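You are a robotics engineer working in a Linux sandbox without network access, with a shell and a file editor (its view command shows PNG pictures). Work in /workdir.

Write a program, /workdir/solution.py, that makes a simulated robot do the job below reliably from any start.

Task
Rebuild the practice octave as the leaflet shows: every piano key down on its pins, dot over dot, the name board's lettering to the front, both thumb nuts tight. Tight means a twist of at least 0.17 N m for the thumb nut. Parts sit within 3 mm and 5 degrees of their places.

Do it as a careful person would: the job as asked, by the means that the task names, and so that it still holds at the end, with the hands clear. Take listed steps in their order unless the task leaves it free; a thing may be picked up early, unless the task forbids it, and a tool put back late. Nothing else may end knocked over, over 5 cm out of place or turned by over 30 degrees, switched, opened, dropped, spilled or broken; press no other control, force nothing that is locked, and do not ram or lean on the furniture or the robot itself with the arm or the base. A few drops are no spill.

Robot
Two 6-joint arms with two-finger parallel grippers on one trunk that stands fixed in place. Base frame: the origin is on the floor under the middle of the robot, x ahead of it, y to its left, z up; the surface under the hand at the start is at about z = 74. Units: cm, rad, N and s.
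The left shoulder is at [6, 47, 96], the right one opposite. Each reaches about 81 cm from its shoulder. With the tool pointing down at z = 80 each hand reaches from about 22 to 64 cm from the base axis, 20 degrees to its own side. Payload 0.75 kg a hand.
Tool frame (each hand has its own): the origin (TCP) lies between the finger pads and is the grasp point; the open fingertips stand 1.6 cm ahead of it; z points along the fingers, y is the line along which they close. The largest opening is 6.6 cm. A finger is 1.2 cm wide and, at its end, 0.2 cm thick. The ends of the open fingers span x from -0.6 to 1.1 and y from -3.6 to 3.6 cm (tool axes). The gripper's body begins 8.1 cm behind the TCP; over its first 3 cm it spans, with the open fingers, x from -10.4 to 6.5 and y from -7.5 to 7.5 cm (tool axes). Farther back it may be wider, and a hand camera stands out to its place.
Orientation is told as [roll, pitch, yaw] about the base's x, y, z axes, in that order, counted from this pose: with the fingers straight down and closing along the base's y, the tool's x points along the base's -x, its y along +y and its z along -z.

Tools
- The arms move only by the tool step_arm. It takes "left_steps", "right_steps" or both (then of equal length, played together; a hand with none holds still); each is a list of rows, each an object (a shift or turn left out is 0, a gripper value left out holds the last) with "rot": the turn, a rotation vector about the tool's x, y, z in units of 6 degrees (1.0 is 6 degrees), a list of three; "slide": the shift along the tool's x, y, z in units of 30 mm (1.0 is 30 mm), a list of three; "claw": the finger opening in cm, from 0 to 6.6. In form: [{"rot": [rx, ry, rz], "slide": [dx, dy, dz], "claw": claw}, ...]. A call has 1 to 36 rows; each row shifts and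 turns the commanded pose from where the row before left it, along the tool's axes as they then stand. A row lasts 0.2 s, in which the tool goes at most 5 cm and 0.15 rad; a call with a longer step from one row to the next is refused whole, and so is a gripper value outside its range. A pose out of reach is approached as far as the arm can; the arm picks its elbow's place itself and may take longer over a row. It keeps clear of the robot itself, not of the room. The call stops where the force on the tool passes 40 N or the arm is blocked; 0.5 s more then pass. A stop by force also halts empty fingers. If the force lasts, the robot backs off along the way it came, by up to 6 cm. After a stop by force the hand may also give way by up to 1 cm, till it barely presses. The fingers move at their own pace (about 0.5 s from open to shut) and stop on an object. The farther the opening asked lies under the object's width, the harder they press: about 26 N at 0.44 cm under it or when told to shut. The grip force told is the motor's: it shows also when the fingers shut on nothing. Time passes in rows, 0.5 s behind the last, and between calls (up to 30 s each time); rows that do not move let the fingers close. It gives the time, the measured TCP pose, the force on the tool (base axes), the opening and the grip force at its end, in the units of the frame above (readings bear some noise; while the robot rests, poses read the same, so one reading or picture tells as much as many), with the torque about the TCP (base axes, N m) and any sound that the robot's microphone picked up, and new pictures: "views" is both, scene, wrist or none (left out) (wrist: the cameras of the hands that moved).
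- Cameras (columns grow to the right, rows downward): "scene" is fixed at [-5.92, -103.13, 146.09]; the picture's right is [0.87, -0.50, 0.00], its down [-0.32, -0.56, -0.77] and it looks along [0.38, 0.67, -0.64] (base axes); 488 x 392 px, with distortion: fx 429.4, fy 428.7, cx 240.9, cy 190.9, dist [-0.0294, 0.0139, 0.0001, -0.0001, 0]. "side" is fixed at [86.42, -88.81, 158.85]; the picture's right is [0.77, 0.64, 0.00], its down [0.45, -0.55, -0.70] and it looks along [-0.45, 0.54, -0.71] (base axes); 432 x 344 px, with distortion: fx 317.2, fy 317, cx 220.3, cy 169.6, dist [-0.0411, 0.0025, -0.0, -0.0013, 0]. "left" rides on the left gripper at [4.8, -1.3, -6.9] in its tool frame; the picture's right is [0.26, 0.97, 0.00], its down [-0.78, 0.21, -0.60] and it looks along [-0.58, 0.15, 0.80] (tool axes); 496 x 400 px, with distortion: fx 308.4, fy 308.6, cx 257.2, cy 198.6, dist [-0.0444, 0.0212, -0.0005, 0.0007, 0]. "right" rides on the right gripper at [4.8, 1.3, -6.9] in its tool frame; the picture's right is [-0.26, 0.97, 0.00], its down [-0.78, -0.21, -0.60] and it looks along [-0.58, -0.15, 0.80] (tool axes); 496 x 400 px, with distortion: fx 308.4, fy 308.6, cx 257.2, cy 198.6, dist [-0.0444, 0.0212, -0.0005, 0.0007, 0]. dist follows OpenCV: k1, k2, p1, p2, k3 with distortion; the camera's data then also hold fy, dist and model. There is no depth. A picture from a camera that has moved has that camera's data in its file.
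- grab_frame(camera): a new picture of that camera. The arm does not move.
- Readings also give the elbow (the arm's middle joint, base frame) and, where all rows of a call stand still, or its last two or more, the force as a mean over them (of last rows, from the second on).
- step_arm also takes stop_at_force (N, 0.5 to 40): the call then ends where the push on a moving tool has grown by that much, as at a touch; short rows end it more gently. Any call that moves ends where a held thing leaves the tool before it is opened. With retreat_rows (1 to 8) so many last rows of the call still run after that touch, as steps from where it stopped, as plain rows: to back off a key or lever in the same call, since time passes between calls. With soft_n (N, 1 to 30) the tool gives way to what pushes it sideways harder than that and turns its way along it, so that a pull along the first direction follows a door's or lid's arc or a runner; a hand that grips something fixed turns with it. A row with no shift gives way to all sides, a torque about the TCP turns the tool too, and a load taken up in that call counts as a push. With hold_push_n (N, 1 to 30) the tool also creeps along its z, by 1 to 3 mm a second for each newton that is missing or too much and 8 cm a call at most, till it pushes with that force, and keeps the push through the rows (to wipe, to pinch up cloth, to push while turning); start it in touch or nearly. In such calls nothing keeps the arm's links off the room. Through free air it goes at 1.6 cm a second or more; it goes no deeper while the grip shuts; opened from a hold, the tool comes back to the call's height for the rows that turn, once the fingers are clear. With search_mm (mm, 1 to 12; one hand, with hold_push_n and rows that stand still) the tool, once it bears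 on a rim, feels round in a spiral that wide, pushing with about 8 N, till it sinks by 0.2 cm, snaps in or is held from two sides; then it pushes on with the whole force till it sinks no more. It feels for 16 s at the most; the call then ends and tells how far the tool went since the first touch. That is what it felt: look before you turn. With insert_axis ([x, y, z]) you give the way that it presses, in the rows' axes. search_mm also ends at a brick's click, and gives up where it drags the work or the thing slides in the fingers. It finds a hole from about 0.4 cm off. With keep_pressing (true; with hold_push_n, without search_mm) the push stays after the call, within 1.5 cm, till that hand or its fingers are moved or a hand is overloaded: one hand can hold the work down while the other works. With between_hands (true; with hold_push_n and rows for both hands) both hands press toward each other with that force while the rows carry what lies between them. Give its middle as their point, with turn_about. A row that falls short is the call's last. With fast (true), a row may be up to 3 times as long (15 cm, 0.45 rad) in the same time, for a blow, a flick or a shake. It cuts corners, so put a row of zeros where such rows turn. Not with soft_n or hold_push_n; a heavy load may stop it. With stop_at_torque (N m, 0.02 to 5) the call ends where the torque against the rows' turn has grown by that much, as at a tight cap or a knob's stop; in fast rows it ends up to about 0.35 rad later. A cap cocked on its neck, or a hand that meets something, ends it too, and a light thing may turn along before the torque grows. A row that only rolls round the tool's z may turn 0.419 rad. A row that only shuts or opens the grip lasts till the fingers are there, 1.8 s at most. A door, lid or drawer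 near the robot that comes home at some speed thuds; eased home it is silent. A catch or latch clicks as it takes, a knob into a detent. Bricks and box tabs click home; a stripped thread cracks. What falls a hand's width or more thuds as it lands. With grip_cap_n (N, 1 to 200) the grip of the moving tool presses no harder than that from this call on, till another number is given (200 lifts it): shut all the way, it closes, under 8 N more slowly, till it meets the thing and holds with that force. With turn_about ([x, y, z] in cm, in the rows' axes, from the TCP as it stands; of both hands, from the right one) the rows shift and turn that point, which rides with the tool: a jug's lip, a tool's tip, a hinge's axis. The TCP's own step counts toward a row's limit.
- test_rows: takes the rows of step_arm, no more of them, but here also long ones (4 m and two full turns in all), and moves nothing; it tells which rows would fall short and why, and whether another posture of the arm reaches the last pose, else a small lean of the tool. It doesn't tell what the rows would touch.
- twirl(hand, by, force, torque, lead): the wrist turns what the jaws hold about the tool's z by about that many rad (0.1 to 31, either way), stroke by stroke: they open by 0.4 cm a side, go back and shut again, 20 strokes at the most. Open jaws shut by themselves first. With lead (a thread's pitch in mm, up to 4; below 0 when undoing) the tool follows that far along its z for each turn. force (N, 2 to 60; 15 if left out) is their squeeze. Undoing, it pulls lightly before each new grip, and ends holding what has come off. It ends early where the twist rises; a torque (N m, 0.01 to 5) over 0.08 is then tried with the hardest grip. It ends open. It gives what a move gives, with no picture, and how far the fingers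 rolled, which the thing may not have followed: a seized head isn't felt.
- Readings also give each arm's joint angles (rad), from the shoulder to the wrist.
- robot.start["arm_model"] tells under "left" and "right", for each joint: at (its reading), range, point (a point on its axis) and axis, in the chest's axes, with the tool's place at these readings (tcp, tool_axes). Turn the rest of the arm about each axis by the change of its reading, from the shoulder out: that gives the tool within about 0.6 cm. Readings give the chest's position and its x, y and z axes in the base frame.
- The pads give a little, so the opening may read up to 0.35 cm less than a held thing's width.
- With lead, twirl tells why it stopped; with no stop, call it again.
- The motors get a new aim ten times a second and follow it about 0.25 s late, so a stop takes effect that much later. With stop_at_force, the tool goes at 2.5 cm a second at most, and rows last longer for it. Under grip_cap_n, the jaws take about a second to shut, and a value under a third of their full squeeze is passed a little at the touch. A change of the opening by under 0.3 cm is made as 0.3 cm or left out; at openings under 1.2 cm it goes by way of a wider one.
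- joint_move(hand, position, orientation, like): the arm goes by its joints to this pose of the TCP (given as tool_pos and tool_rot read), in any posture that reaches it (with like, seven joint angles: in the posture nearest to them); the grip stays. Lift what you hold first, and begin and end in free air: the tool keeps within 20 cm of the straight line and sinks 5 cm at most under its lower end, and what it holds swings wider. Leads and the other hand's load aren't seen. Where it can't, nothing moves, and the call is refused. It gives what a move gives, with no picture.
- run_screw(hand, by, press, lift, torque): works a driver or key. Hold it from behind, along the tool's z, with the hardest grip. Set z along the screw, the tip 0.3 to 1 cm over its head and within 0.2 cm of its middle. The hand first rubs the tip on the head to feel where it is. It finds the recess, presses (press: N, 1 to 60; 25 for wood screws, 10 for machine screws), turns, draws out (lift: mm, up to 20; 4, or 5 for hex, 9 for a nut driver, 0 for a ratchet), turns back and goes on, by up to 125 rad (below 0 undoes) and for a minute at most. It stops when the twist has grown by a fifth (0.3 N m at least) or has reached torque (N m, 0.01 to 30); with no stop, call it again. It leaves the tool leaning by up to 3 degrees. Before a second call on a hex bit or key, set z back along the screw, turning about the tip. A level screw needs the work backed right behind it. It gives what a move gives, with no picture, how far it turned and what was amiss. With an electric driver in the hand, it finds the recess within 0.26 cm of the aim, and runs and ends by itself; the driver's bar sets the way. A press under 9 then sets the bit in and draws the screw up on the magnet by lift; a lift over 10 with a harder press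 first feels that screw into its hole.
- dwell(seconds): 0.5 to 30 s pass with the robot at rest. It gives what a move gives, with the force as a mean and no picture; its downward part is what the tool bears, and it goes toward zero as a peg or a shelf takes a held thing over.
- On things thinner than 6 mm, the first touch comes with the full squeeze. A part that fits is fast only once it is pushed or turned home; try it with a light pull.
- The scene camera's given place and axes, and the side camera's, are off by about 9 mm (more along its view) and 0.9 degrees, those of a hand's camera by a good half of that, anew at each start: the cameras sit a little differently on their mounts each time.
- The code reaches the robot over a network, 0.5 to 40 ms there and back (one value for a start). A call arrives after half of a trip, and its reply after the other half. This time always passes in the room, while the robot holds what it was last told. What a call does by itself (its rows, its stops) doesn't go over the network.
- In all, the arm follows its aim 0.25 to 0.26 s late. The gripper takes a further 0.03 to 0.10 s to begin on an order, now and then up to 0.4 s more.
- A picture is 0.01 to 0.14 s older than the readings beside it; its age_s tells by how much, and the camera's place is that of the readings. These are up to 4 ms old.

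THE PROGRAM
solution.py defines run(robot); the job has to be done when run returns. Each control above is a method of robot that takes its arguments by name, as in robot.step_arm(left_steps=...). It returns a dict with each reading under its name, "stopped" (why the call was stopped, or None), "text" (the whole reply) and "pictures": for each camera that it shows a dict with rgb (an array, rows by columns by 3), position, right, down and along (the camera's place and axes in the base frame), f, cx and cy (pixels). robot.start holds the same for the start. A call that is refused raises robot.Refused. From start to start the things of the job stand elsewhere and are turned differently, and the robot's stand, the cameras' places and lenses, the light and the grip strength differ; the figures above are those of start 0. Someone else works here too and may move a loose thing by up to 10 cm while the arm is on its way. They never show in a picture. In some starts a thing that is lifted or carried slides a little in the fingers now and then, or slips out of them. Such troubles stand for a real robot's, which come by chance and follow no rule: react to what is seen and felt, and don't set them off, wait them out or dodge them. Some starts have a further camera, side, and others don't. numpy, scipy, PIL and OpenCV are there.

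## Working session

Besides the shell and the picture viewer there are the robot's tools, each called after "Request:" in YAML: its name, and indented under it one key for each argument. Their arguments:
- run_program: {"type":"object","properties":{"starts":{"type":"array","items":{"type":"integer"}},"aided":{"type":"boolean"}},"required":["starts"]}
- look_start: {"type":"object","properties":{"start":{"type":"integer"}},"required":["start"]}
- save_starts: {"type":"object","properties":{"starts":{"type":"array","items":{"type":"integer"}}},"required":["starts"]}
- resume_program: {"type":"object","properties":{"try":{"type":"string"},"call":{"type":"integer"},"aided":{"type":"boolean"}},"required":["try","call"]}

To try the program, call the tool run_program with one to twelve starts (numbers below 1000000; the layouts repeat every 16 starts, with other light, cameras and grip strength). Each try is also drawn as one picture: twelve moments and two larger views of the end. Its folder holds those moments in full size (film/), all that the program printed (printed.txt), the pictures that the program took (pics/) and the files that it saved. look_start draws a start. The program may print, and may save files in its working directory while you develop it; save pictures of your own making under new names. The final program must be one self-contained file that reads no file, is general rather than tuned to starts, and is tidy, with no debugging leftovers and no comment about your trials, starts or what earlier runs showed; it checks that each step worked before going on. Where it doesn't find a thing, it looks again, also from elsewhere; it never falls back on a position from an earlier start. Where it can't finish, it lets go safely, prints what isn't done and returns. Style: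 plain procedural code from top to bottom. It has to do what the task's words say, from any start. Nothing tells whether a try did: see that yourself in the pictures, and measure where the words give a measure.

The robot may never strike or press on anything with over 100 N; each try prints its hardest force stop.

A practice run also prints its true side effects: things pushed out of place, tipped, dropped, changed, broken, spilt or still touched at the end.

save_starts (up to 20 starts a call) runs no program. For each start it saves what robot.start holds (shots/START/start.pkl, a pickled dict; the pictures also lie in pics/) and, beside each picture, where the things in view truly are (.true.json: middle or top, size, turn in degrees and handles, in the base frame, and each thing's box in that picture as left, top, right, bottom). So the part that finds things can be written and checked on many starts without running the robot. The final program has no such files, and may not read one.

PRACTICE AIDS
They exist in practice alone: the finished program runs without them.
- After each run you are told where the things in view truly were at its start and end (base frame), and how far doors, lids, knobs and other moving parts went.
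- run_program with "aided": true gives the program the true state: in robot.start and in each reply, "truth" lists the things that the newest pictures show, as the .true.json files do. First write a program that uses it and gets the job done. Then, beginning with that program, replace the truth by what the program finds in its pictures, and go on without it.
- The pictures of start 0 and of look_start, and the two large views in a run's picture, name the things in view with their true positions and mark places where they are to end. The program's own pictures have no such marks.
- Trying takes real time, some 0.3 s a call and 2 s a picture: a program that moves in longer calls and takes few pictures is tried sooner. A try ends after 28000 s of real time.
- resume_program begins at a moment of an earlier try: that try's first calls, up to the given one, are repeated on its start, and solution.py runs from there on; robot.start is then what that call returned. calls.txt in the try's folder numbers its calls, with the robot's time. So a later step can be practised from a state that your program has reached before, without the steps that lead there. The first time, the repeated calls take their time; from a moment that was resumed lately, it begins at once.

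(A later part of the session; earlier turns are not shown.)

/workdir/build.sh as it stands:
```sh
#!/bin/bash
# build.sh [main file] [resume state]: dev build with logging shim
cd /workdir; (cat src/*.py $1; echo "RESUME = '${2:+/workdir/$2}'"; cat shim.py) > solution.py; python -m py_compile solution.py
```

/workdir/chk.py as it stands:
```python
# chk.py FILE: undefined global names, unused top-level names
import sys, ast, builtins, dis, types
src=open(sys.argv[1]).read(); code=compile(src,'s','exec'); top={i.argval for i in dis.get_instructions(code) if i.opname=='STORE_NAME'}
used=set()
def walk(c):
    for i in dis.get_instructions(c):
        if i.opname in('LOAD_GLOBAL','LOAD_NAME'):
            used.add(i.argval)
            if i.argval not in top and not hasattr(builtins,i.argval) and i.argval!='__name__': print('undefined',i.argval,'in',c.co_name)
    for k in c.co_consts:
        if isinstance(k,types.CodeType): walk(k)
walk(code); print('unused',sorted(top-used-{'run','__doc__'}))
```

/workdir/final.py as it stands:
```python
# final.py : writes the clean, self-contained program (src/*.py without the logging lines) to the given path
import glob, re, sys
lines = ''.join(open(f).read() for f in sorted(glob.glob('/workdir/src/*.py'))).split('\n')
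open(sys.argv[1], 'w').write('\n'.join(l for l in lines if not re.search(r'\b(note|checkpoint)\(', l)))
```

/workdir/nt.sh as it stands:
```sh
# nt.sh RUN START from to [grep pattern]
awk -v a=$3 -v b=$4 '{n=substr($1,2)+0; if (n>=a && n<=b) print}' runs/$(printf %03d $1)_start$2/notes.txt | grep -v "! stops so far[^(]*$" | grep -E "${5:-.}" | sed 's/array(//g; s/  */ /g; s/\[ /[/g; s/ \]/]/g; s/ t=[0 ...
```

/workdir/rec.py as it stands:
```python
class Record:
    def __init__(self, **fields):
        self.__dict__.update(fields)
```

Request:
run_program:
  starts: [97,113,129,94]

```text
start 97: the program ran to its end; ended at 291 s after 131 calls; force stops 0; side effects: none; picture: runs/025_start97/film.png
truly, at the start (base frame, cm): red dot piano key middle [34.9, -36.5, 74.9], turned -86.0 degrees; orange dot piano key middle [37.0, 16.3, 74.9], turned -90.0 degrees; yellow dot piano key middle [38.2, -47.7, 74.9], turned -82.0 degrees; green dot piano key middle [40.9, -0.1, 74.9], turned -91.0 degrees; teal dot piano key middle [35.6, 28.2, 74.9], turned -90.0 degrees; blue dot piano key middle [42.1, -61.2, 74.9], turned -91.0 degrees; purple dot piano key middle [36.6, 11.8, 74.9], turned -87.0 degrees; pink dot piano key middle [38.1, -41.7, 74.9], turned -92.0 degrees; black piano key middle [37.5, 23.3, 75.5], turned -83.0 degrees; black piano key middle [38.6, 6.0, 75.5], turned -89.0 degrees; black piano key middle [41.9, -31.7, 75.5], turned -88.0 degrees; black piano key middle [44.7, -54.6, 75.5], turned 89.0 degrees; black piano key middle [36.4, 33.2, 75.5], turned -84.0 degrees; cheek block middle [67.6, 6.5, 76.2], turned 164.0 degrees; cheek block middle [58.3, -28.8, 76.2], turned 161.0 degrees; front strip middle [56.0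, 17.0, 75.1], turned -91.0 degrees
truly, at the end (base frame, cm): red dot piano key middle [34.9, -36.5, 74.9], turned -86.0 degrees; orange dot piano key middle [37.0, 16.3, 74.9], turned -90.0 degrees; yellow dot piano key middle [38.2, -47.7, 74.9], turned -82.0 degrees; green dot piano key middle [40.9, -0.1, 74.9], turned -91.0 degrees; teal dot piano key middle [35.6, 28.2, 74.9], turned -90.0 degrees; blue dot piano key middle [42.1, -61.2, 74.9], turned -91.0 degrees; purple dot piano key middle [36.6, 11.8, 74.9], turned -87.0 degrees; pink dot piano key middle [38.1, -41.7, 74.9], turned -92.0 degrees; black piano key middle [37.5, 23.3, 75.5], turned -83.0 degrees; black piano key middle [38.6, 6.0, 75.5], turned -89.0 degrees; black piano key middle [41.9, -31.7, 75.5], turned -88.0 degrees; black piano key middle [44.7, -54.6, 75.5], turned 89.0 degrees; black piano key middle [36.4, 33.2, 75.5], turned -84.0 degrees; cheek block middle [30.6, -5.2, 77.9], turned -91.0 degrees; cheek block middle [30.4, -26.7, 77.9], turned -91.0 degrees; front strip middle [56.0, 17.0, 75.1], turned -91.0 degrees
Setback: the cheek block is not where it was.
['cheek block', 'cheek block']

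start 113: the program ran to its end; ended at 250 s after 121 calls; force stops 0; side effects: none; picture: runs/025_start113/film.png
truly, at the start (base frame, cm): red dot piano key middle [34.9, -36.5, 74.9], turned -86.0 degrees; orange dot piano key middle [37.0, 16.3, 74.9], turned -90.0 degrees; yellow dot piano key middle [38.2, -47.7, 74.9], turned -82.0 degrees; green dot piano key middle [40.9, -0.1, 74.9], turned -91.0 degrees; teal dot piano key middle [35.6, 28.2, 74.9], turned -90.0 degrees; blue dot piano key middle [42.1, -61.2, 74.9], turned -91.0 degrees; purple dot piano key middle [36.6, 11.8, 74.9], turned -87.0 degrees; pink dot piano key middle [38.1, -41.7, 74.9], turned -92.0 degrees; black piano key middle [37.5, 23.3, 75.5], turned -83.0 degrees; black piano key middle [38.6, 6.0, 75.5], turned -89.0 degrees; black piano key middle [41.9, -31.7, 75.5], turned -88.0 degrees; black piano key middle [44.7, -54.6, 75.5], turned 89.0 degrees; black piano key middle [36.4, 33.2, 75.5], turned -84.0 degrees; cheek block middle [67.6, 6.5, 76.2], turned 164.0 degrees; cheek block middle [58.3, -28.8, 76.2], turned 161.0 degrees; front strip middle [56.0, 17.0, 75.1], turned -91.0 degrees
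truly, at the end (base frame, cm): red dot piano key middle [34.9, -36.5, 74.9], turned -86.0 degrees; orange dot piano key middle [37.0, 16.3, 74.9], turned -90.0 degrees; yellow dot piano key middle [38.2, -47.7, 74.9], turned -82.0 degrees; green dot piano key middle [40.9, -0.1, 74.9], turned -91.0 degrees; teal dot piano key middle [35.6, 28.2, 74.9], turned -90.0 degrees; blue dot piano key middle [42.1, -61.2, 74.9], turned -91.0 degrees; purple dot piano key middle [36.6, 11.8, 74.9], turned -87.0 degrees; pink dot piano key middle [38.1, -41.7, 74.9], turned -92.0 degrees; black piano key middle [37.5, 23.3, 75.5], turned -83.0 degrees; black piano key middle [38.6, 6.0, 75.5], turned -89.0 degrees; black piano key middle [41.9, -31.7, 75.5], turned -88.0 degrees; black piano key middle [44.7, -54.6, 75.5], turned 89.0 degrees; black piano key middle [36.4, 33.2, 75.5], turned -84.0 degrees; cheek block middle [30.4, -5.2, 77.9], turned -91.0 degrees; cheek block middle [30.2, -26.7, 77.9], turned -91.0 degrees; front strip middle [56.0, 17.0, 75.1], turned -91.0 degrees
['cheek block', 'cheek block']

start 129: the program ran to its end; ended at 260 s after 120 calls; force stops 0; side effects: none; picture: runs/025_start129/film.png
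truly, at the start (base frame, cm): red dot piano key middle [34.9, -36.5, 74.9], turned -86.0 degrees; orange dot piano key middle [37.0, 16.3, 74.9], turned -90.0 degrees; yellow dot piano key middle [38.2, -47.7, 74.9], turned -82.0 degrees; green dot piano key middle [40.9, -0.1, 74.9], turned -91.0 degrees; teal dot piano key middle [35.6, 28.2, 74.9], turned -90.0 degrees; blue dot piano key middle [42.1, -61.2, 74.9], turned -91.0 degrees; purple dot piano key middle [36.6, 11.8, 74.9], turned -87.0 degrees; pink dot piano key middle [38.1, -41.7, 74.9], turned -92.0 degrees; black piano key middle [37.5, 23.3, 75.5], turned -83.0 degrees; black piano key middle [38.6, 6.0, 75.5], turned -89.0 degrees; black piano key middle [41.9, -31.7, 75.5], turned -89.0 degrees; black piano key middle [44.7, -54.6, 75.5], turned 89.0 degrees; black piano key middle [36.4, 33.2, 75.5], turned -84.0 degrees; cheek block middle [67.6, 6.4, 76.2], turned 163.0 degrees; cheek block middle [58.3, -28.8, 76.2], turned 161.0 degrees; front strip middle [56.0, 17.0, 75.1], turned -91.0 degrees
truly, at the end (base frame, cm): red dot piano key middle [34.9, -36.5, 74.9], turned -86.0 degrees; orange dot piano key middle [37.0, 16.3, 74.9], turned -90.0 degrees; yellow dot piano key middle [38.2, -47.7, 74.9], turned -82.0 degrees; green dot piano key middle [40.9, -0.1, 74.9], turned -91.0 degrees; teal dot piano key middle [35.6, 28.2, 74.9], turned -90.0 degrees; blue dot piano key middle [42.1, -61.2, 74.9], turned -91.0 degrees; purple dot piano key middle [36.6, 11.8, 74.9], turned -87.0 degrees; pink dot piano key middle [38.1, -41.7, 74.9], turned -92.0 degrees; black piano key middle [37.5, 23.3, 75.5], turned -83.0 degrees; black piano key middle [38.6, 6.0, 75.5], turned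 -89.0 degrees; black piano key middle [41.9, -31.7, 75.5], turned -89.0 degrees; black piano key middle [44.7, -54.6, 75.5], turned 89.0 degrees; black piano key middle [36.4, 33.2, 75.5], turned -84.0 degrees; cheek block middle [30.4, -5.4, 77.9], turned -91.0 degrees; cheek block middle [30.2, -26.9, 77.9], turned -91.0 degrees; front strip middle [56.0, 17.0, 75.1], turned -91.0 degrees
['cheek block', 'cheek block']

start 94: the program ran to its end; ended at 273 s after 134 calls; force stops 0; side effects: none; picture: runs/025_start94/film.png
truly, at the start (base frame, cm): red dot piano key middle [38.5, -35.9, 74.9], turned -91.0 degrees; orange dot piano key middle [42.2, 17.5, 74.9], turned -90.0 degrees; yellow dot piano key middle [39.1, -47.6, 74.9], turned -86.0 degrees; green dot piano key middle [34.3, 1.1, 74.9], turned -88.0 degrees; teal dot piano key middle [40.2, 27.3, 74.9], turned -97.0 degrees; blue dot piano key middle [39.7, -59.6, 74.9], turned -74.0 degrees; purple dot piano key middle [42.0, 12.0, 74.9], turned 91.0 degrees; pink dot piano key middle [39.9, -41.7, 74.9], turned -85.0 degrees; black piano key middle [39.8, 21.7, 75.5], turned -92.0 degrees; black piano key middle [38.3, 7.5, 75.5], turned -93.0 degrees; black piano key middle [34.3, -29.3, 75.5], turned -90.0 degrees; black piano key middle [38.7, -52.2, 75.5], turned -88.0 degrees; black piano key middle [46.1, 37.3, 75.5], turned 99.0 degrees; cheek block middle [62.4, -4.8, 76.2], turned 98.0 degrees; cheek block middle [78.6, -42.4, 76.2], turned 169.0 degrees; front strip middle [68.6, 12.4, 75.1], turned -89.0 degrees
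truly, at the end (base frame, cm): red dot piano key middle [38.5, -35.9, 74.9], turned -91.0 degrees; orange dot piano key middle [42.2, 17.5, 74.9], turned -90.0 degrees; yellow dot piano key middle [39.1, -47.6, 74.9], turned -86.0 degrees; green dot piano key middle [34.3, 1.1, 74.9], turned -88.0 degrees; teal dot piano key middle [40.2, 27.3, 74.9], turned -97.0 degrees; blue dot piano key middle [39.7, -59.6, 74.9], turned -74.0 degrees; purple dot piano key middle [42.0, 12.0, 74.9], turned 91.0 degrees; pink dot piano key middle [39.9, -41.7, 74.9], turned -85.0 degrees; black piano key middle [39.8, 21.7, 75.5], turned -92.0 degrees; black piano key middle [38.3, 7.5, 75.5], turned -93.0 degrees; black piano key middle [34.3, -29.3, 75.5], turned -90.0 degrees; black piano key middle [38.7, -52.2, 75.5], turned -88.0 degrees; black piano key middle [46.1, 37.3, 75.5], turned 99.0 degrees; cheek block middle [29.0, -4.3, 77.9], turned -91.0 degrees; cheek block middle [28.8, -25.7, 77.9], turned -90.0 degrees; front strip middle [68.6, 12.4, 75.1], turned -89.0 degrees
['cheek block', 'cheek block']
```

```bash
cd /workdir; for s in 97 113 129 94; do echo "--- $s"; W=150 ./nt.sh 25 $s 50 200 "==|SETB|gripped|set down|sight|REALIGN|GUESS|inspect" | head -24; done
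```

```text
--- 97
[55] == cheek block left 10.41 0.45 -0.7 True
[58] sight cheek block left 0.05 0.03 114.0 [0.234 0.07 0. 0. -0. -0.005] [0.122 0.039 -0.025 -0. 0.001 0.]
[58] SETBACK the cheek block is not where it was
[69] == cheek block left 10.23 0.3 -0.8 True
[71] sight cheek block left 0.67 0.69 123.0 [0.237 0.012 0. 0. 0. -0.003] [0.149 0.004 0.158 0.001 -0.003 -0.001]
[73] sight cheek block left 0.67 0.65 129.0 [0.037 0. 0. 0. 0. 0.002] [0.141 -0.006 0.193 0.001 -0.003 -0.001]
[75] gripped 2.32 [0.245 -0.018 0.843 -0.007 -0.014 -0.001]
[77] inspect 0.63 0.65 107.0 0.0 0.0 [0.145 -0.001 -0.087 -0. 0.036 -0.003] [0. 0. 0. 0. 0. 0.]
[79] inspect 0.61 0.61 105.0 0.0 0.0 [0.007 0.003 0.01 -0.001 0.014 -0.002] [0.165 -0.243 -0.05 0.002 0.001 0.002]
[82] set down [0.004 0.059 0.168 0.001 -0.002 0.001] -0.3
[84] == cheek block left 0.0 0 0 False
[86] sight cheek block left 0.66 0.68 82.0 [0.045 -0.043 0. -0. -0. -0.003] [0.068 -0.265 -0.022 0.003 0. 0.003]
[89] sight cheek block left 0.64 0.63 105.0 [0.146 -0. 0. 0. -0. 0.002] [0.039 -0.229 0.031 0.002 -0.001 0.001]
[91] gripped 2.32 [0.021 -0.013 0.043 -0.001 -0.001 -0.003]
[93] inspect 0.74 0.69 109.0 0.0 0.0 [-0.131 0.011 -0.338 -0.001 0.01 0.001] [0.09 -0.16 -0.019 0.001 0. 0.001]
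[95] inspect 0.61 0.62 109.0 0.77 589.0 [-0. 0.004 0.007 -0.001 0.002 0.001] [0.354 -0.052 -0.115 -0.003 -0.002 0.001]
[98] inspect 0.46 0.29 105.0 0.72 536.0 [-0.032 0.005 -0.003 -0.001 -0.002 0.001] [0.337 -0.012 -0.059 -0.003 -0.003 0.001]
[100] inspect 0.54 0.34 108.0 0.74 487.0 [0.031 0.012 0.025 -0.001 -0.007 0.004] [0.332 -0.041 -0.081 -0.004 -0.002 0.002]
[102] inspect 0.52 0.39 105.0 0.69 451.0 [-0.008 0.004 -0.024 -0. 0.004 0.001] [0.317 -0.014 -0.064 -0.003 -0.002 0.003]
[106] == cheek block right 0.0 0 0 False
[109] sight cheek block right 0.62 0.64 110.0 [-0.103 -0.01 0. 0. 0. -0.002] [0.013 0.009 0.029 -0.002 0.006 0.002]
[111] sight cheek block right 0.48 0.47 150.0 [-0.03 -0.012 -0. 0. -0. 0.003] [-0.01 0.075 0.006 -0. 0.007 0.001]
[113] gripped 2.32 [-0.027 -0.063 -0.012 -0.003 0.001 0.002]
[115] inspect 0.49 0.24 144.0 0.46 250.0 [0.175 -0.007 -0.146 0.008 -0.018 0.005] [-0.004 0.012 0.08 -0.002 0.005 0.001]
--- 113
[55] == cheek block left 10.23 0.45 -0.7 True
[58] sight cheek block left 0.72 0.74 107.0 [0.242 0.065 0. 0. 0. 0.009] [0.208 0.033 0.099 0.001 -0.001 0.]
[60] sight cheek block left 0.64 0.65 129.0 [0.127 0.023 0. 0. 0. -0.001] [0.112 0.016 0.133 0.002 -0.004 -0.001]
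[63] gripped 2.35 [-0.013 -0.153 0.009 0. 0. -0.005]
[65] inspect 0.52 0.5 118.0 0.0 0.0 [0.121 0.007 0.193 0.001 0.058 0.] [0. 0. 0. 0. 0. 0.]
[67] inspect 0.52 0.52 119.0 0.0 0.0 [-0.219 0.013 -0.275 0.002 0.059 0.] [0.263 0.253 0.298 -0.002 0.002 0.002]
[70] set down [-0.091 0.102 0.074 -0.003 0.001 0.003] -1.2
[72] == cheek block left 0.0 0 0 False
[74] sight cheek block left 0.65 0.68 123.0 [0.069 -0.144 -0. 0. -0. -0.006] [-0.078 -0.189 -0.007 0.009 -0.005 0.003]
[77] sight cheek block left 0.72 0.61 159.0 [0.022 -0.028 -0. 0. -0. -0.] [-0.146 -0.209 0.006 0.006 -0.004 0.002]
[79] gripped 2.31 [0.019 -0.015 0.055 -0.002 0.004 -0.002]
[81] inspect 0.67 0.55 125.0 0.0 0.0 [-0.025 -0.011 0.022 0.001 -0.008 0.] [-0.197 -0.309 0.095 0.001 -0. 0.]
[83] inspect 0.58 0.55 124.0 0.72 301.0 [-0.022 -0.007 0.002 0.001 0.001 -0.] [-0.174 -0.009 -0.111 0. -0.003 -0.002]
[86] inspect 0.44 0.43 128.0 0.72 340.0 [0.067 -0.004 -0.023 0. 0.001 -0.003] [-0.171 -0.044 -0.148 -0. -0.005 -0.001]
[88] inspect 0.41 0.42 127.0 0.66 329.0 [-0.018 -0.001 -0.009 -0. 0.005 0.002] [-0.176 -0.074 -0.139 -0.001 -0.004 -0.]
[91] inspect 0.38 0.38 129.0 0.65 405.0 [0.05 0.002 -0.006 0. -0.004 -0.001] [-0.21 -0.067 -0.149 0. -0.004 -0.001]
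[95] == cheek block right 0.0 0 0 False
[98] sight cheek block right 0.44 0.44 118.0 [-0.012 0.027 0. -0. -0. 0.001] [-0.085 0.068 0.046 -0.001 0.005 -0.]
[100] sight cheek block right 0.44 0.42 161.0 [0.01 -0.131 -0. -0. 0. 0.005] [0.07 0.22 -0.161 0.007 0.002 0.001]
[102] gripped 2.31 [-0.015 0.039 -0.043 0.001 0.001 0.]
[104] inspect 0.54 0.22 151.0 0.42 204.0 [-0.02 -0.059 -0.017 0.005 -0.014 0.005] [-0.061 0.098 0.038 0. 0.003 -0.002]
[106] inspect 0.43 0.4 147.0 0.68 273.0 [-0.025 -0.016 0.079 -0.003 0.006 0.] [-0.043 0.015 -0.048 -0.001 -0.001 -0.]
[109] inspect 0.49 0.48 159.0 0.65 314.0 [-0.006 -0.021 0.022 -0.003 -0.004 0.003] [-0.003 -0.025 -0.011 -0.002 -0.003 -0.001]
[113] inspect 0.37 0.31 149.0 0.62 260.0 [-0.001 -0.025 0.013 -0.003 -0.003 0.002] [0.005 -0.005 0.003 -0.002 -0.004 -0.001]
--- 129
[55] == cheek block left 11.02 0.45 -0.7 True
[58] sight cheek block left 0.71 0.73 102.0 [0.253 0.098 0. 0. 0. 0.01] [0.188 0.02 0.088 0.001 -0.002 0.]
[60] sight cheek block left 0.64 0.66 120.0 [0.083 -0. 0. 0. 0. -0.001] [0.139 0.02 0.124 0.002 -0.004 -0.001]
[62] gripped 2.31 [0.221 -0.187 1.01 -0.012 -0.014 0.002]
[64] GUESSES 5 0.33 0.47
[64] inspect 0.58 0.61 76.0 0.0 0.0 [-0.036 -0.048 -0.561 0.001 0.144 0.002] [-0.006 0.02 0.002 -0. -0. 0.]
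[66] inspect 0.44 0.44 112.0 0.0 0.0 [0.009 -0.02 -0.026 0.003 -0.004 0.003] [0.234 0.287 0.226 -0.004 0.001 0.002]
[69] set down [-0.182 -0.043 -0.082 -0.002 0.002 -0.001] -2.4
[71] == cheek block left 0.0 0 0 False
[73] sight cheek block left 0.64 0.68 72.0 [0.457 -0.178 0. -0. 0. 0.006] [0.092 0.025 0.211 -0.002 -0.003 -0.001]
[75] sight cheek block left 0.56 0.55 138.0 [-0.018 0.196 -0. -0. 0. -0.003] [-0.008 0.116 -0.126 0.001 -0.003 -0.002]
[77] gripped 2.31 [-0.048 0.028 0.032 -0.001 0.002 -0.002]
[79] inspect 0.44 0.29 134.0 0.0 0.0 [-0.055 -0.066 0.035 0.006 -0.008 0.003] [0.026 0.041 0.021 -0.002 -0.002 0.001]
[82] inspect 0.41 0.38 140.0 0.78 545.0 [0.224 0.03 0.237 -0.002 0.003 -0.002] [0.253 -0.007 -0.104 -0. -0.002 -0.001]
[85] inspect 0.33 0.33 140.0 0.73 412.0 [0.088 -0.001 0.048 -0.002 0.002 0.] [0.274 0.078 -0.055 0. -0.001 -0.]
[87] inspect 0.35 0.35 141.0 0.73 342.0 [0.036 -0.003 0.017 -0.002 0.003 -0.001] [0.276 0.085 -0.06 0.001 -0.002 -0.001]
[91] inspect 0.4 0.4 119.0 0.68 243.0 [-0.074 0.015 0.068 -0.004 -0.001 0.002] [0.3 0.084 -0.056 0. -0.004 -0.]
[95] == cheek block right 0.0 0 0 False
[98] sight cheek block right 0.69 0.63 75.0 [0.064 -0.013 -0. 0. -0. 0.001] [0.039 0.063 0.006 -0.001 0.004 0.002]
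[100] sight cheek block right 0.72 0.61 104.0 [-0.038 -0.028 -0. 0. -0. 0.001] [0.024 0.105 -0.017 -0.001 0.003 0.]
[102] gripped 2.31 [0.114 0.008 -0.121 -0.001 -0.002 0.]
[104] inspect 0.6 0.19 119.0 0.4 269.0 [-0.052 0.016 0.03 -0.002 0. -0.003] [-0.036 0.056 0.021 -0.002 0.004 0.001]
[106] inspect 0.51 0.52 112.0 0.7 215.0 [0.031 0.012 0.032 -0.002 0.003 0.001] [0.058 -0.055 -0.021 -0.004 -0.004 -0.003]
[109] inspect 0.42 0.43 120.0 0.63 337.0 [-0.002 0.005 0.022 -0.001 -0.006 -0.003] [0.006 -0.057 0.001 -0.005 -0.003 -0.003]
--- 94
[55] == cheek block right 3.15 -0.75 0 True
[57] sight cheek block right 0.51 0.34 72.0 [0.14 0.021 -0. 0. -0. -0.008] [-0.043 -0.058 -0.095 0.002 -0. 0.]
[61] sight cheek block right 0.39 0.3 137.0 [0.127 -0.026 -0. -0. -0. 0.006] [-0.062 -0.01 -0.119 0.004 -0. -0.]
[63] gripped 2.32 [0.022 0.026 0.199 0.001 -0.002 -0.002]
[65] inspect 0.28 0.31 144.0 0.0 0.0 [0.076 -0.006 0.068 -0.002 0.001 -0.003] [-0.052 -0.101 -0.075 0.002 -0.001 -0.001]
[67] inspect 0.4 0.34 142.0 0.45 298.0 [-0.111 0.041 -0.308 -0.002 0.002 0.001] [0.001 -0.176 -0.047 -0.004 0.002 -0.]
[70] set down [0.1 -0.036 0.129 0. -0.005 0.002] -1.7
[72] == cheek block right 0.0 0 0 False
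[74] sight cheek block right 0.52 0.53 117.0 [-0.006 -0.02 0. 0. -0. 0.] [-0.055 -0.067 0.047 -0.001 0. 0.002]
[76] sight cheek block right 0.43 0.43 155.0 [0.018 -0.058 -0. 0. 0. 0.001] [-0.068 0.007 -0.04 0.001 0.004 0.006]
[78] gripped 2.32 [0.124 0.036 -0.163 0.001 0.004 -0.001]
[80] inspect 0.44 0.23 154.0 0.58 386.0 [0.065 -0.03 -0.038 0.005 -0.003 -0.003] [-0.096 -0.034 0.064 -0.001 0.002 0.002]
[82] inspect 0.45 0.44 159.0 0.73 680.0 [-0.077 0.002 0.022 0. -0.007 -0.] [-0.109 -0.171 0.003 -0.004 -0. -0.]
[85] inspect 0.41 0.41 162.0 0.67 831.0 [0.008 0. 0.033 0. -0.006 0.002] [-0.159 -0.172 -0.017 -0.004 0.003 0.001]
[87] inspect 0.36 0.15 148.0 0.68 756.0 [-0.003 -0.001 -0.006 0. -0.003 0.003] [-0.145 -0.169 -0.004 -0.005 0.002 0.]
[90] inspect 0.36 0.36 159.0 0.63 796.0 [-0.013 -0.004 -0.006 0. 0.003 0.002] [-0.149 -0.157 0.008 -0.004 0.001 0.002]
[94] == cheek block right 8.4 0.15 0.7 True
[96] sight cheek block right 0.73 0.76 84.0 [0.111 -0.115 0. 0. 0. 0.004] [-0.024 -0.003 -0.005 0.001 0.001 0.001]
[98] sight cheek block right 0.66 0.68 101.0 [0.064 -0.027 0. 0. 0. -0.001] [-0.009 0.003 -0.004 0.001 0.004 0.002]
[101] gripped 2.35 [0.212 0.123 0.862 0.001 -0.02 0.006]
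[103] inspect 0.51 0.48 93.0 0.0 0.0 [0.037 -0.008 0.241 -0. -0.026 -0.004] [0. 0. 0. 0. 0. 0.]
[105] GUESSES 25 0.33 0.33
[105] inspect 0.33 0.32 114.0 0.52 339.0 [0.06 -0.055 -0.109 0. 0.012 -0.006] [0.04 -0.111 0.052 -0.005 -0.002 -0.001]
[108] set down [0.006 0.091 -0.107 0.003 0. 0.002] -1.1
```

```bash
cd /workdir; ./nt.sh 25 97 57 69 "sought|absent"; python final.py solution.py; python chk.py solution.py; python -m py_compile solution.py; wc solution.py; cp solution.py tmp/clean_v1.py; git log --oneline 2>/dev/null | head -3; mkdir -p tmp/src_v25; cp src/*.py tmp/src_v25/
```

```text
[69] sought cheek block True 0.66 [71.921 13.438 74.047 0.006 -0.009 -1.83]
unused []
  2543  16885 128066 solution.py
```

Request:
run_program:
  starts: [98,100]

```text
start 98: the program ran to its end; ended at 1794 s after 857 calls; force stops 0; side effects: none; picture: runs/026_start98/film.png
truly, at the start (base frame, cm): red dot piano key middle [34.1, -37.5, 74.9], turned -93.0 degrees; orange dot piano key middle [36.7, 17.9, 74.9], turned -93.0 degrees; yellow dot piano key middle [43.2, -46.2, 74.9], turned -89.0 degrees; green dot piano key middle [38.0, 1.5, 74.9], turned -84.0 degrees; teal dot piano key middle [39.2, 26.7, 74.9], turned -87.0 degrees; blue dot piano key middle [38.0, -57.5, 74.9], turned -90.0 degrees; purple dot piano key middle [37.4, 11.8, 74.9], turned -91.0 degrees; pink dot piano key middle [35.9, -42.0, 74.9], turned -91.0 degrees; black piano key middle [37.3, 21.9, 75.5], turned -90.0 degrees; black piano key middle [39.4, 6.8, 75.5], turned -90.0 degrees; black piano key middle [36.5, -33.3, 75.5], turned -90.0 degrees; black piano key middle [32.3, -51.0, 75.5], turned -90.0 degrees; black piano key middle [32.9, 34.9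, 75.5], turned -94.0 degrees; cheek block middle [61.7, -20.7, 76.2], turned -158.0 degrees; cheek block middle [60.3, -4.4, 76.2], turned 35.0 degrees; front strip middle [68.1, 25.9, 75.1], turned 69.0 degrees
truly, at the end (base frame, cm): red dot piano key middle [37.8, -8.1, 77.8], turned -91.0 degrees; orange dot piano key middle [37.8, -10.4, 77.8], turned -91.0 degrees; yellow dot piano key middle [37.7, -12.7, 77.8], turned -91.0 degrees; green dot piano key middle [37.7, -15.1, 77.8], turned -91.0 degrees; teal dot piano key middle [37.7, -17.4, 77.8], turned -91.0 degrees; blue dot piano key middle [37.5, -19.8, 77.8], turned -91.0 degrees; purple dot piano key middle [37.5, -22.1, 77.8], turned -91.0 degrees; pink dot piano key middle [37.4, -24.5, 77.8], turned -91.0 degrees; black piano key middle [40.0, -11.9, 78.4], turned -91.0 degrees; black piano key middle [40.0, -16.0, 78.4], turned -91.0 degrees; black piano key middle [39.9, -18.7, 78.4], turned -91.0 degrees; black piano key middle [39.8, -21.3, 78.4], turned -91.0 degrees; black piano key middle [40.1, -9.0, 78.4], turned -91.0 degrees; cheek block middle [30.3, -26.8, 77.9], turned -91.0 degrees; cheek block middle [30.8, -5.3, 77.9], turned -91.0 degrees; front strip middle [23.8, -16.0, 76.8], turned 89.0 degrees
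Setback: the purple key is not where it was.
The octave is rebuilt and both thumb nuts are tight.

start 100: the program ran to its end; ended at 1816 s after 856 calls; force stops 0; side effects: none; picture: runs/026_start100/film.png
truly, at the start (base frame, cm): red dot piano key middle [36.6, -25.3, 74.9], turned -90.0 degrees; orange dot piano key middle [39.3, 27.3, 74.9], turned -89.0 degrees; yellow dot piano key middle [40.0, -36.8, 74.9], turned -93.0 degrees; green dot piano key middle [34.8, 12.0, 74.9], turned -94.0 degrees; teal dot piano key middle [38.4, 38.0, 74.9], turned -91.0 degrees; blue dot piano key middle [37.6, -49.1, 74.9], turned -80.0 degrees; purple dot piano key middle [33.8, 21.0, 74.9], turned -87.0 degrees; pink dot piano key middle [34.8, -30.8, 74.9], turned -92.0 degrees; black piano key middle [38.5, 33.2, 75.5], turned -97.0 degrees; black piano key middle [39.4, 16.8, 75.5], turned -90.0 degrees; black piano key middle [33.4, -20.9, 75.5], turned -88.0 degrees; black piano key middle [31.4, -42.6, 75.5], turned -92.0 degrees; black piano key middle [38.8, 45.7, 75.5], turned 98.0 degrees; cheek block middle [63.6, 0.6, 76.2], turned 47.0 degrees; cheek block middle [61.8, -14.8, 76.2], turned -4.0 degrees; front strip middle [58.3, 22.7, 75.1], turned -93.0 degrees
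truly, at the end (base frame, cm): red dot piano key middle [37.5, 4.4, 77.8], turned -90.0 degrees; orange dot piano key middle [37.6, 2.0, 77.8], turned -90.0 degrees; yellow dot piano key middle [37.6, -0.3, 77.8], turned -90.0 degrees; green dot piano key middle [37.7, -2.6, 77.8], turned -90.0 degrees; teal dot piano key middle [37.7, -5.0, 77.8], turned -90.0 degrees; blue dot piano key middle [37.7, -7.3, 77.8], turned -90.0 degrees; purple dot piano key middle [37.6, -9.7, 77.8], turned -90.0 degrees; pink dot piano key middle [37.7, -12.0, 77.8], turned -90.0 degrees; black piano key middle [39.9, 0.7, 78.4], turned -89.0 degrees; black piano key middle [39.9, -3.5, 78.4], turned -90.0 degrees; black piano key middle [39.9, -6.2, 78.4], turned -90.0 degrees; black piano key middle [40.0, -8.8, 78.4], turned -90.0 degrees; black piano key middle [39.9, 3.5, 78.4], turned -89.0 degrees; cheek block middle [30.6, 6.9, 77.9], turned -90.0 degrees; cheek block middle [30.7, -14.6, 77.9], turned -89.0 degrees; front strip middle [23.9, -3.9, 76.8], turned -90.0 degrees
Setback: the blue key slipped out of the hand.
Setback: the blue key is not where it was.
Setback: the cheek block slipped out of the hand.
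Setback: the cheek block slipped out of the hand.
The octave is rebuilt and both thumb nuts are tight.
```

```bash
cd /workdir; ls runs/026_start98 runs/026_start98/film | head -40
```

```text
runs/026_start98:
calls.txt
film
film.png
pics
printed.txt
solution.py

runs/026_start98/film:
00_0s.png
01_51s.png
02_107s.png
03_175s.png
04_277s.png
05_426s.png
06_596s.png
07_821s.png
08_1012s.png
09_1256s.png
10_1470s.png
11_1794s.png
```

View /workdir/runs/026_start100/film.png

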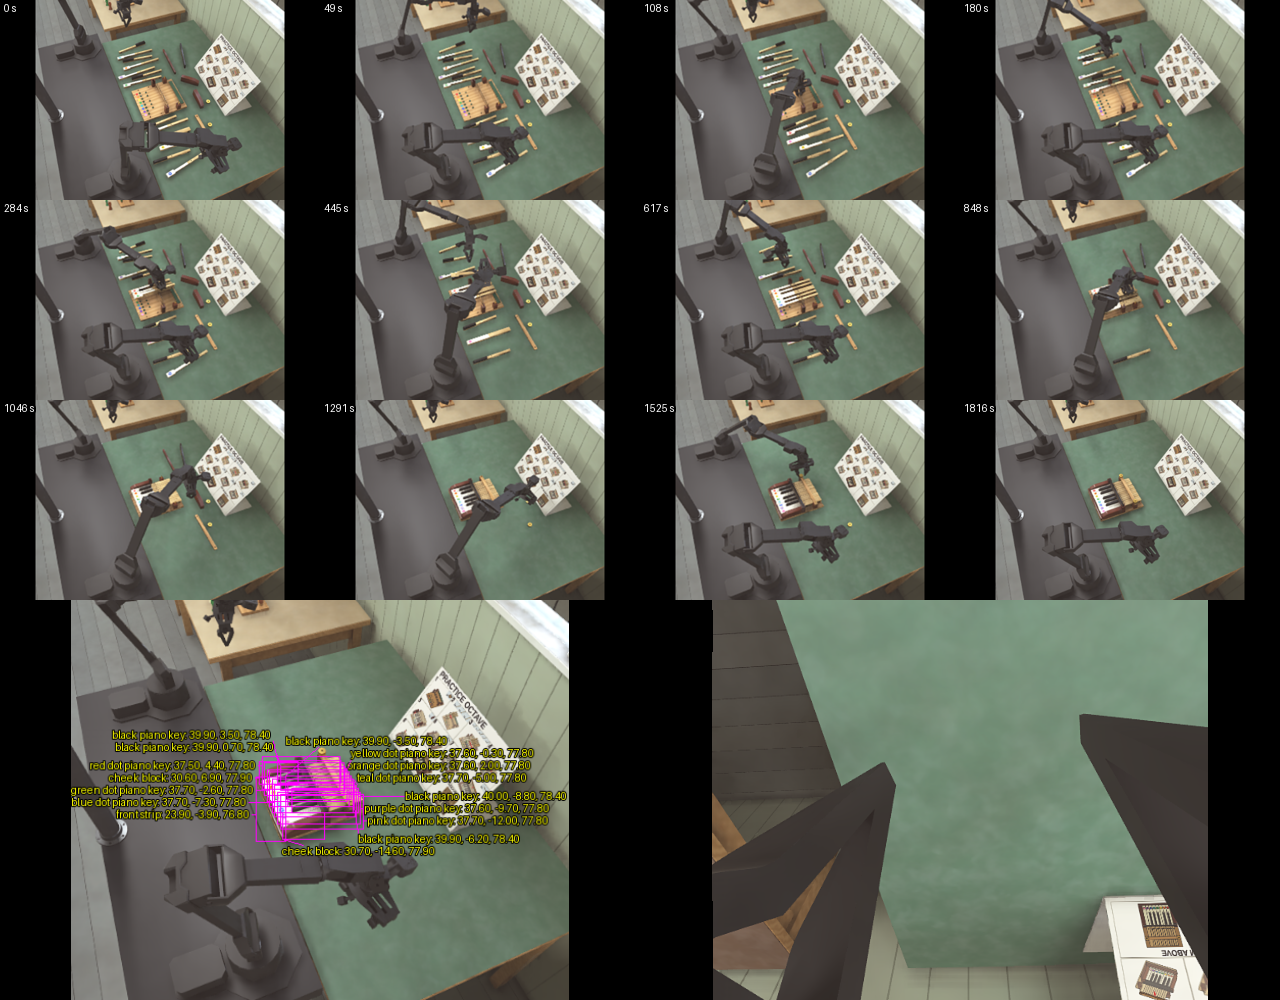

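```bash
cd /workdir; ./build.sh main.py; df -h /workdir | tail -1; du -sh runs
```

```text
/dev/vda        252G  8.1G   74G  10% /
5.9G	runs
```

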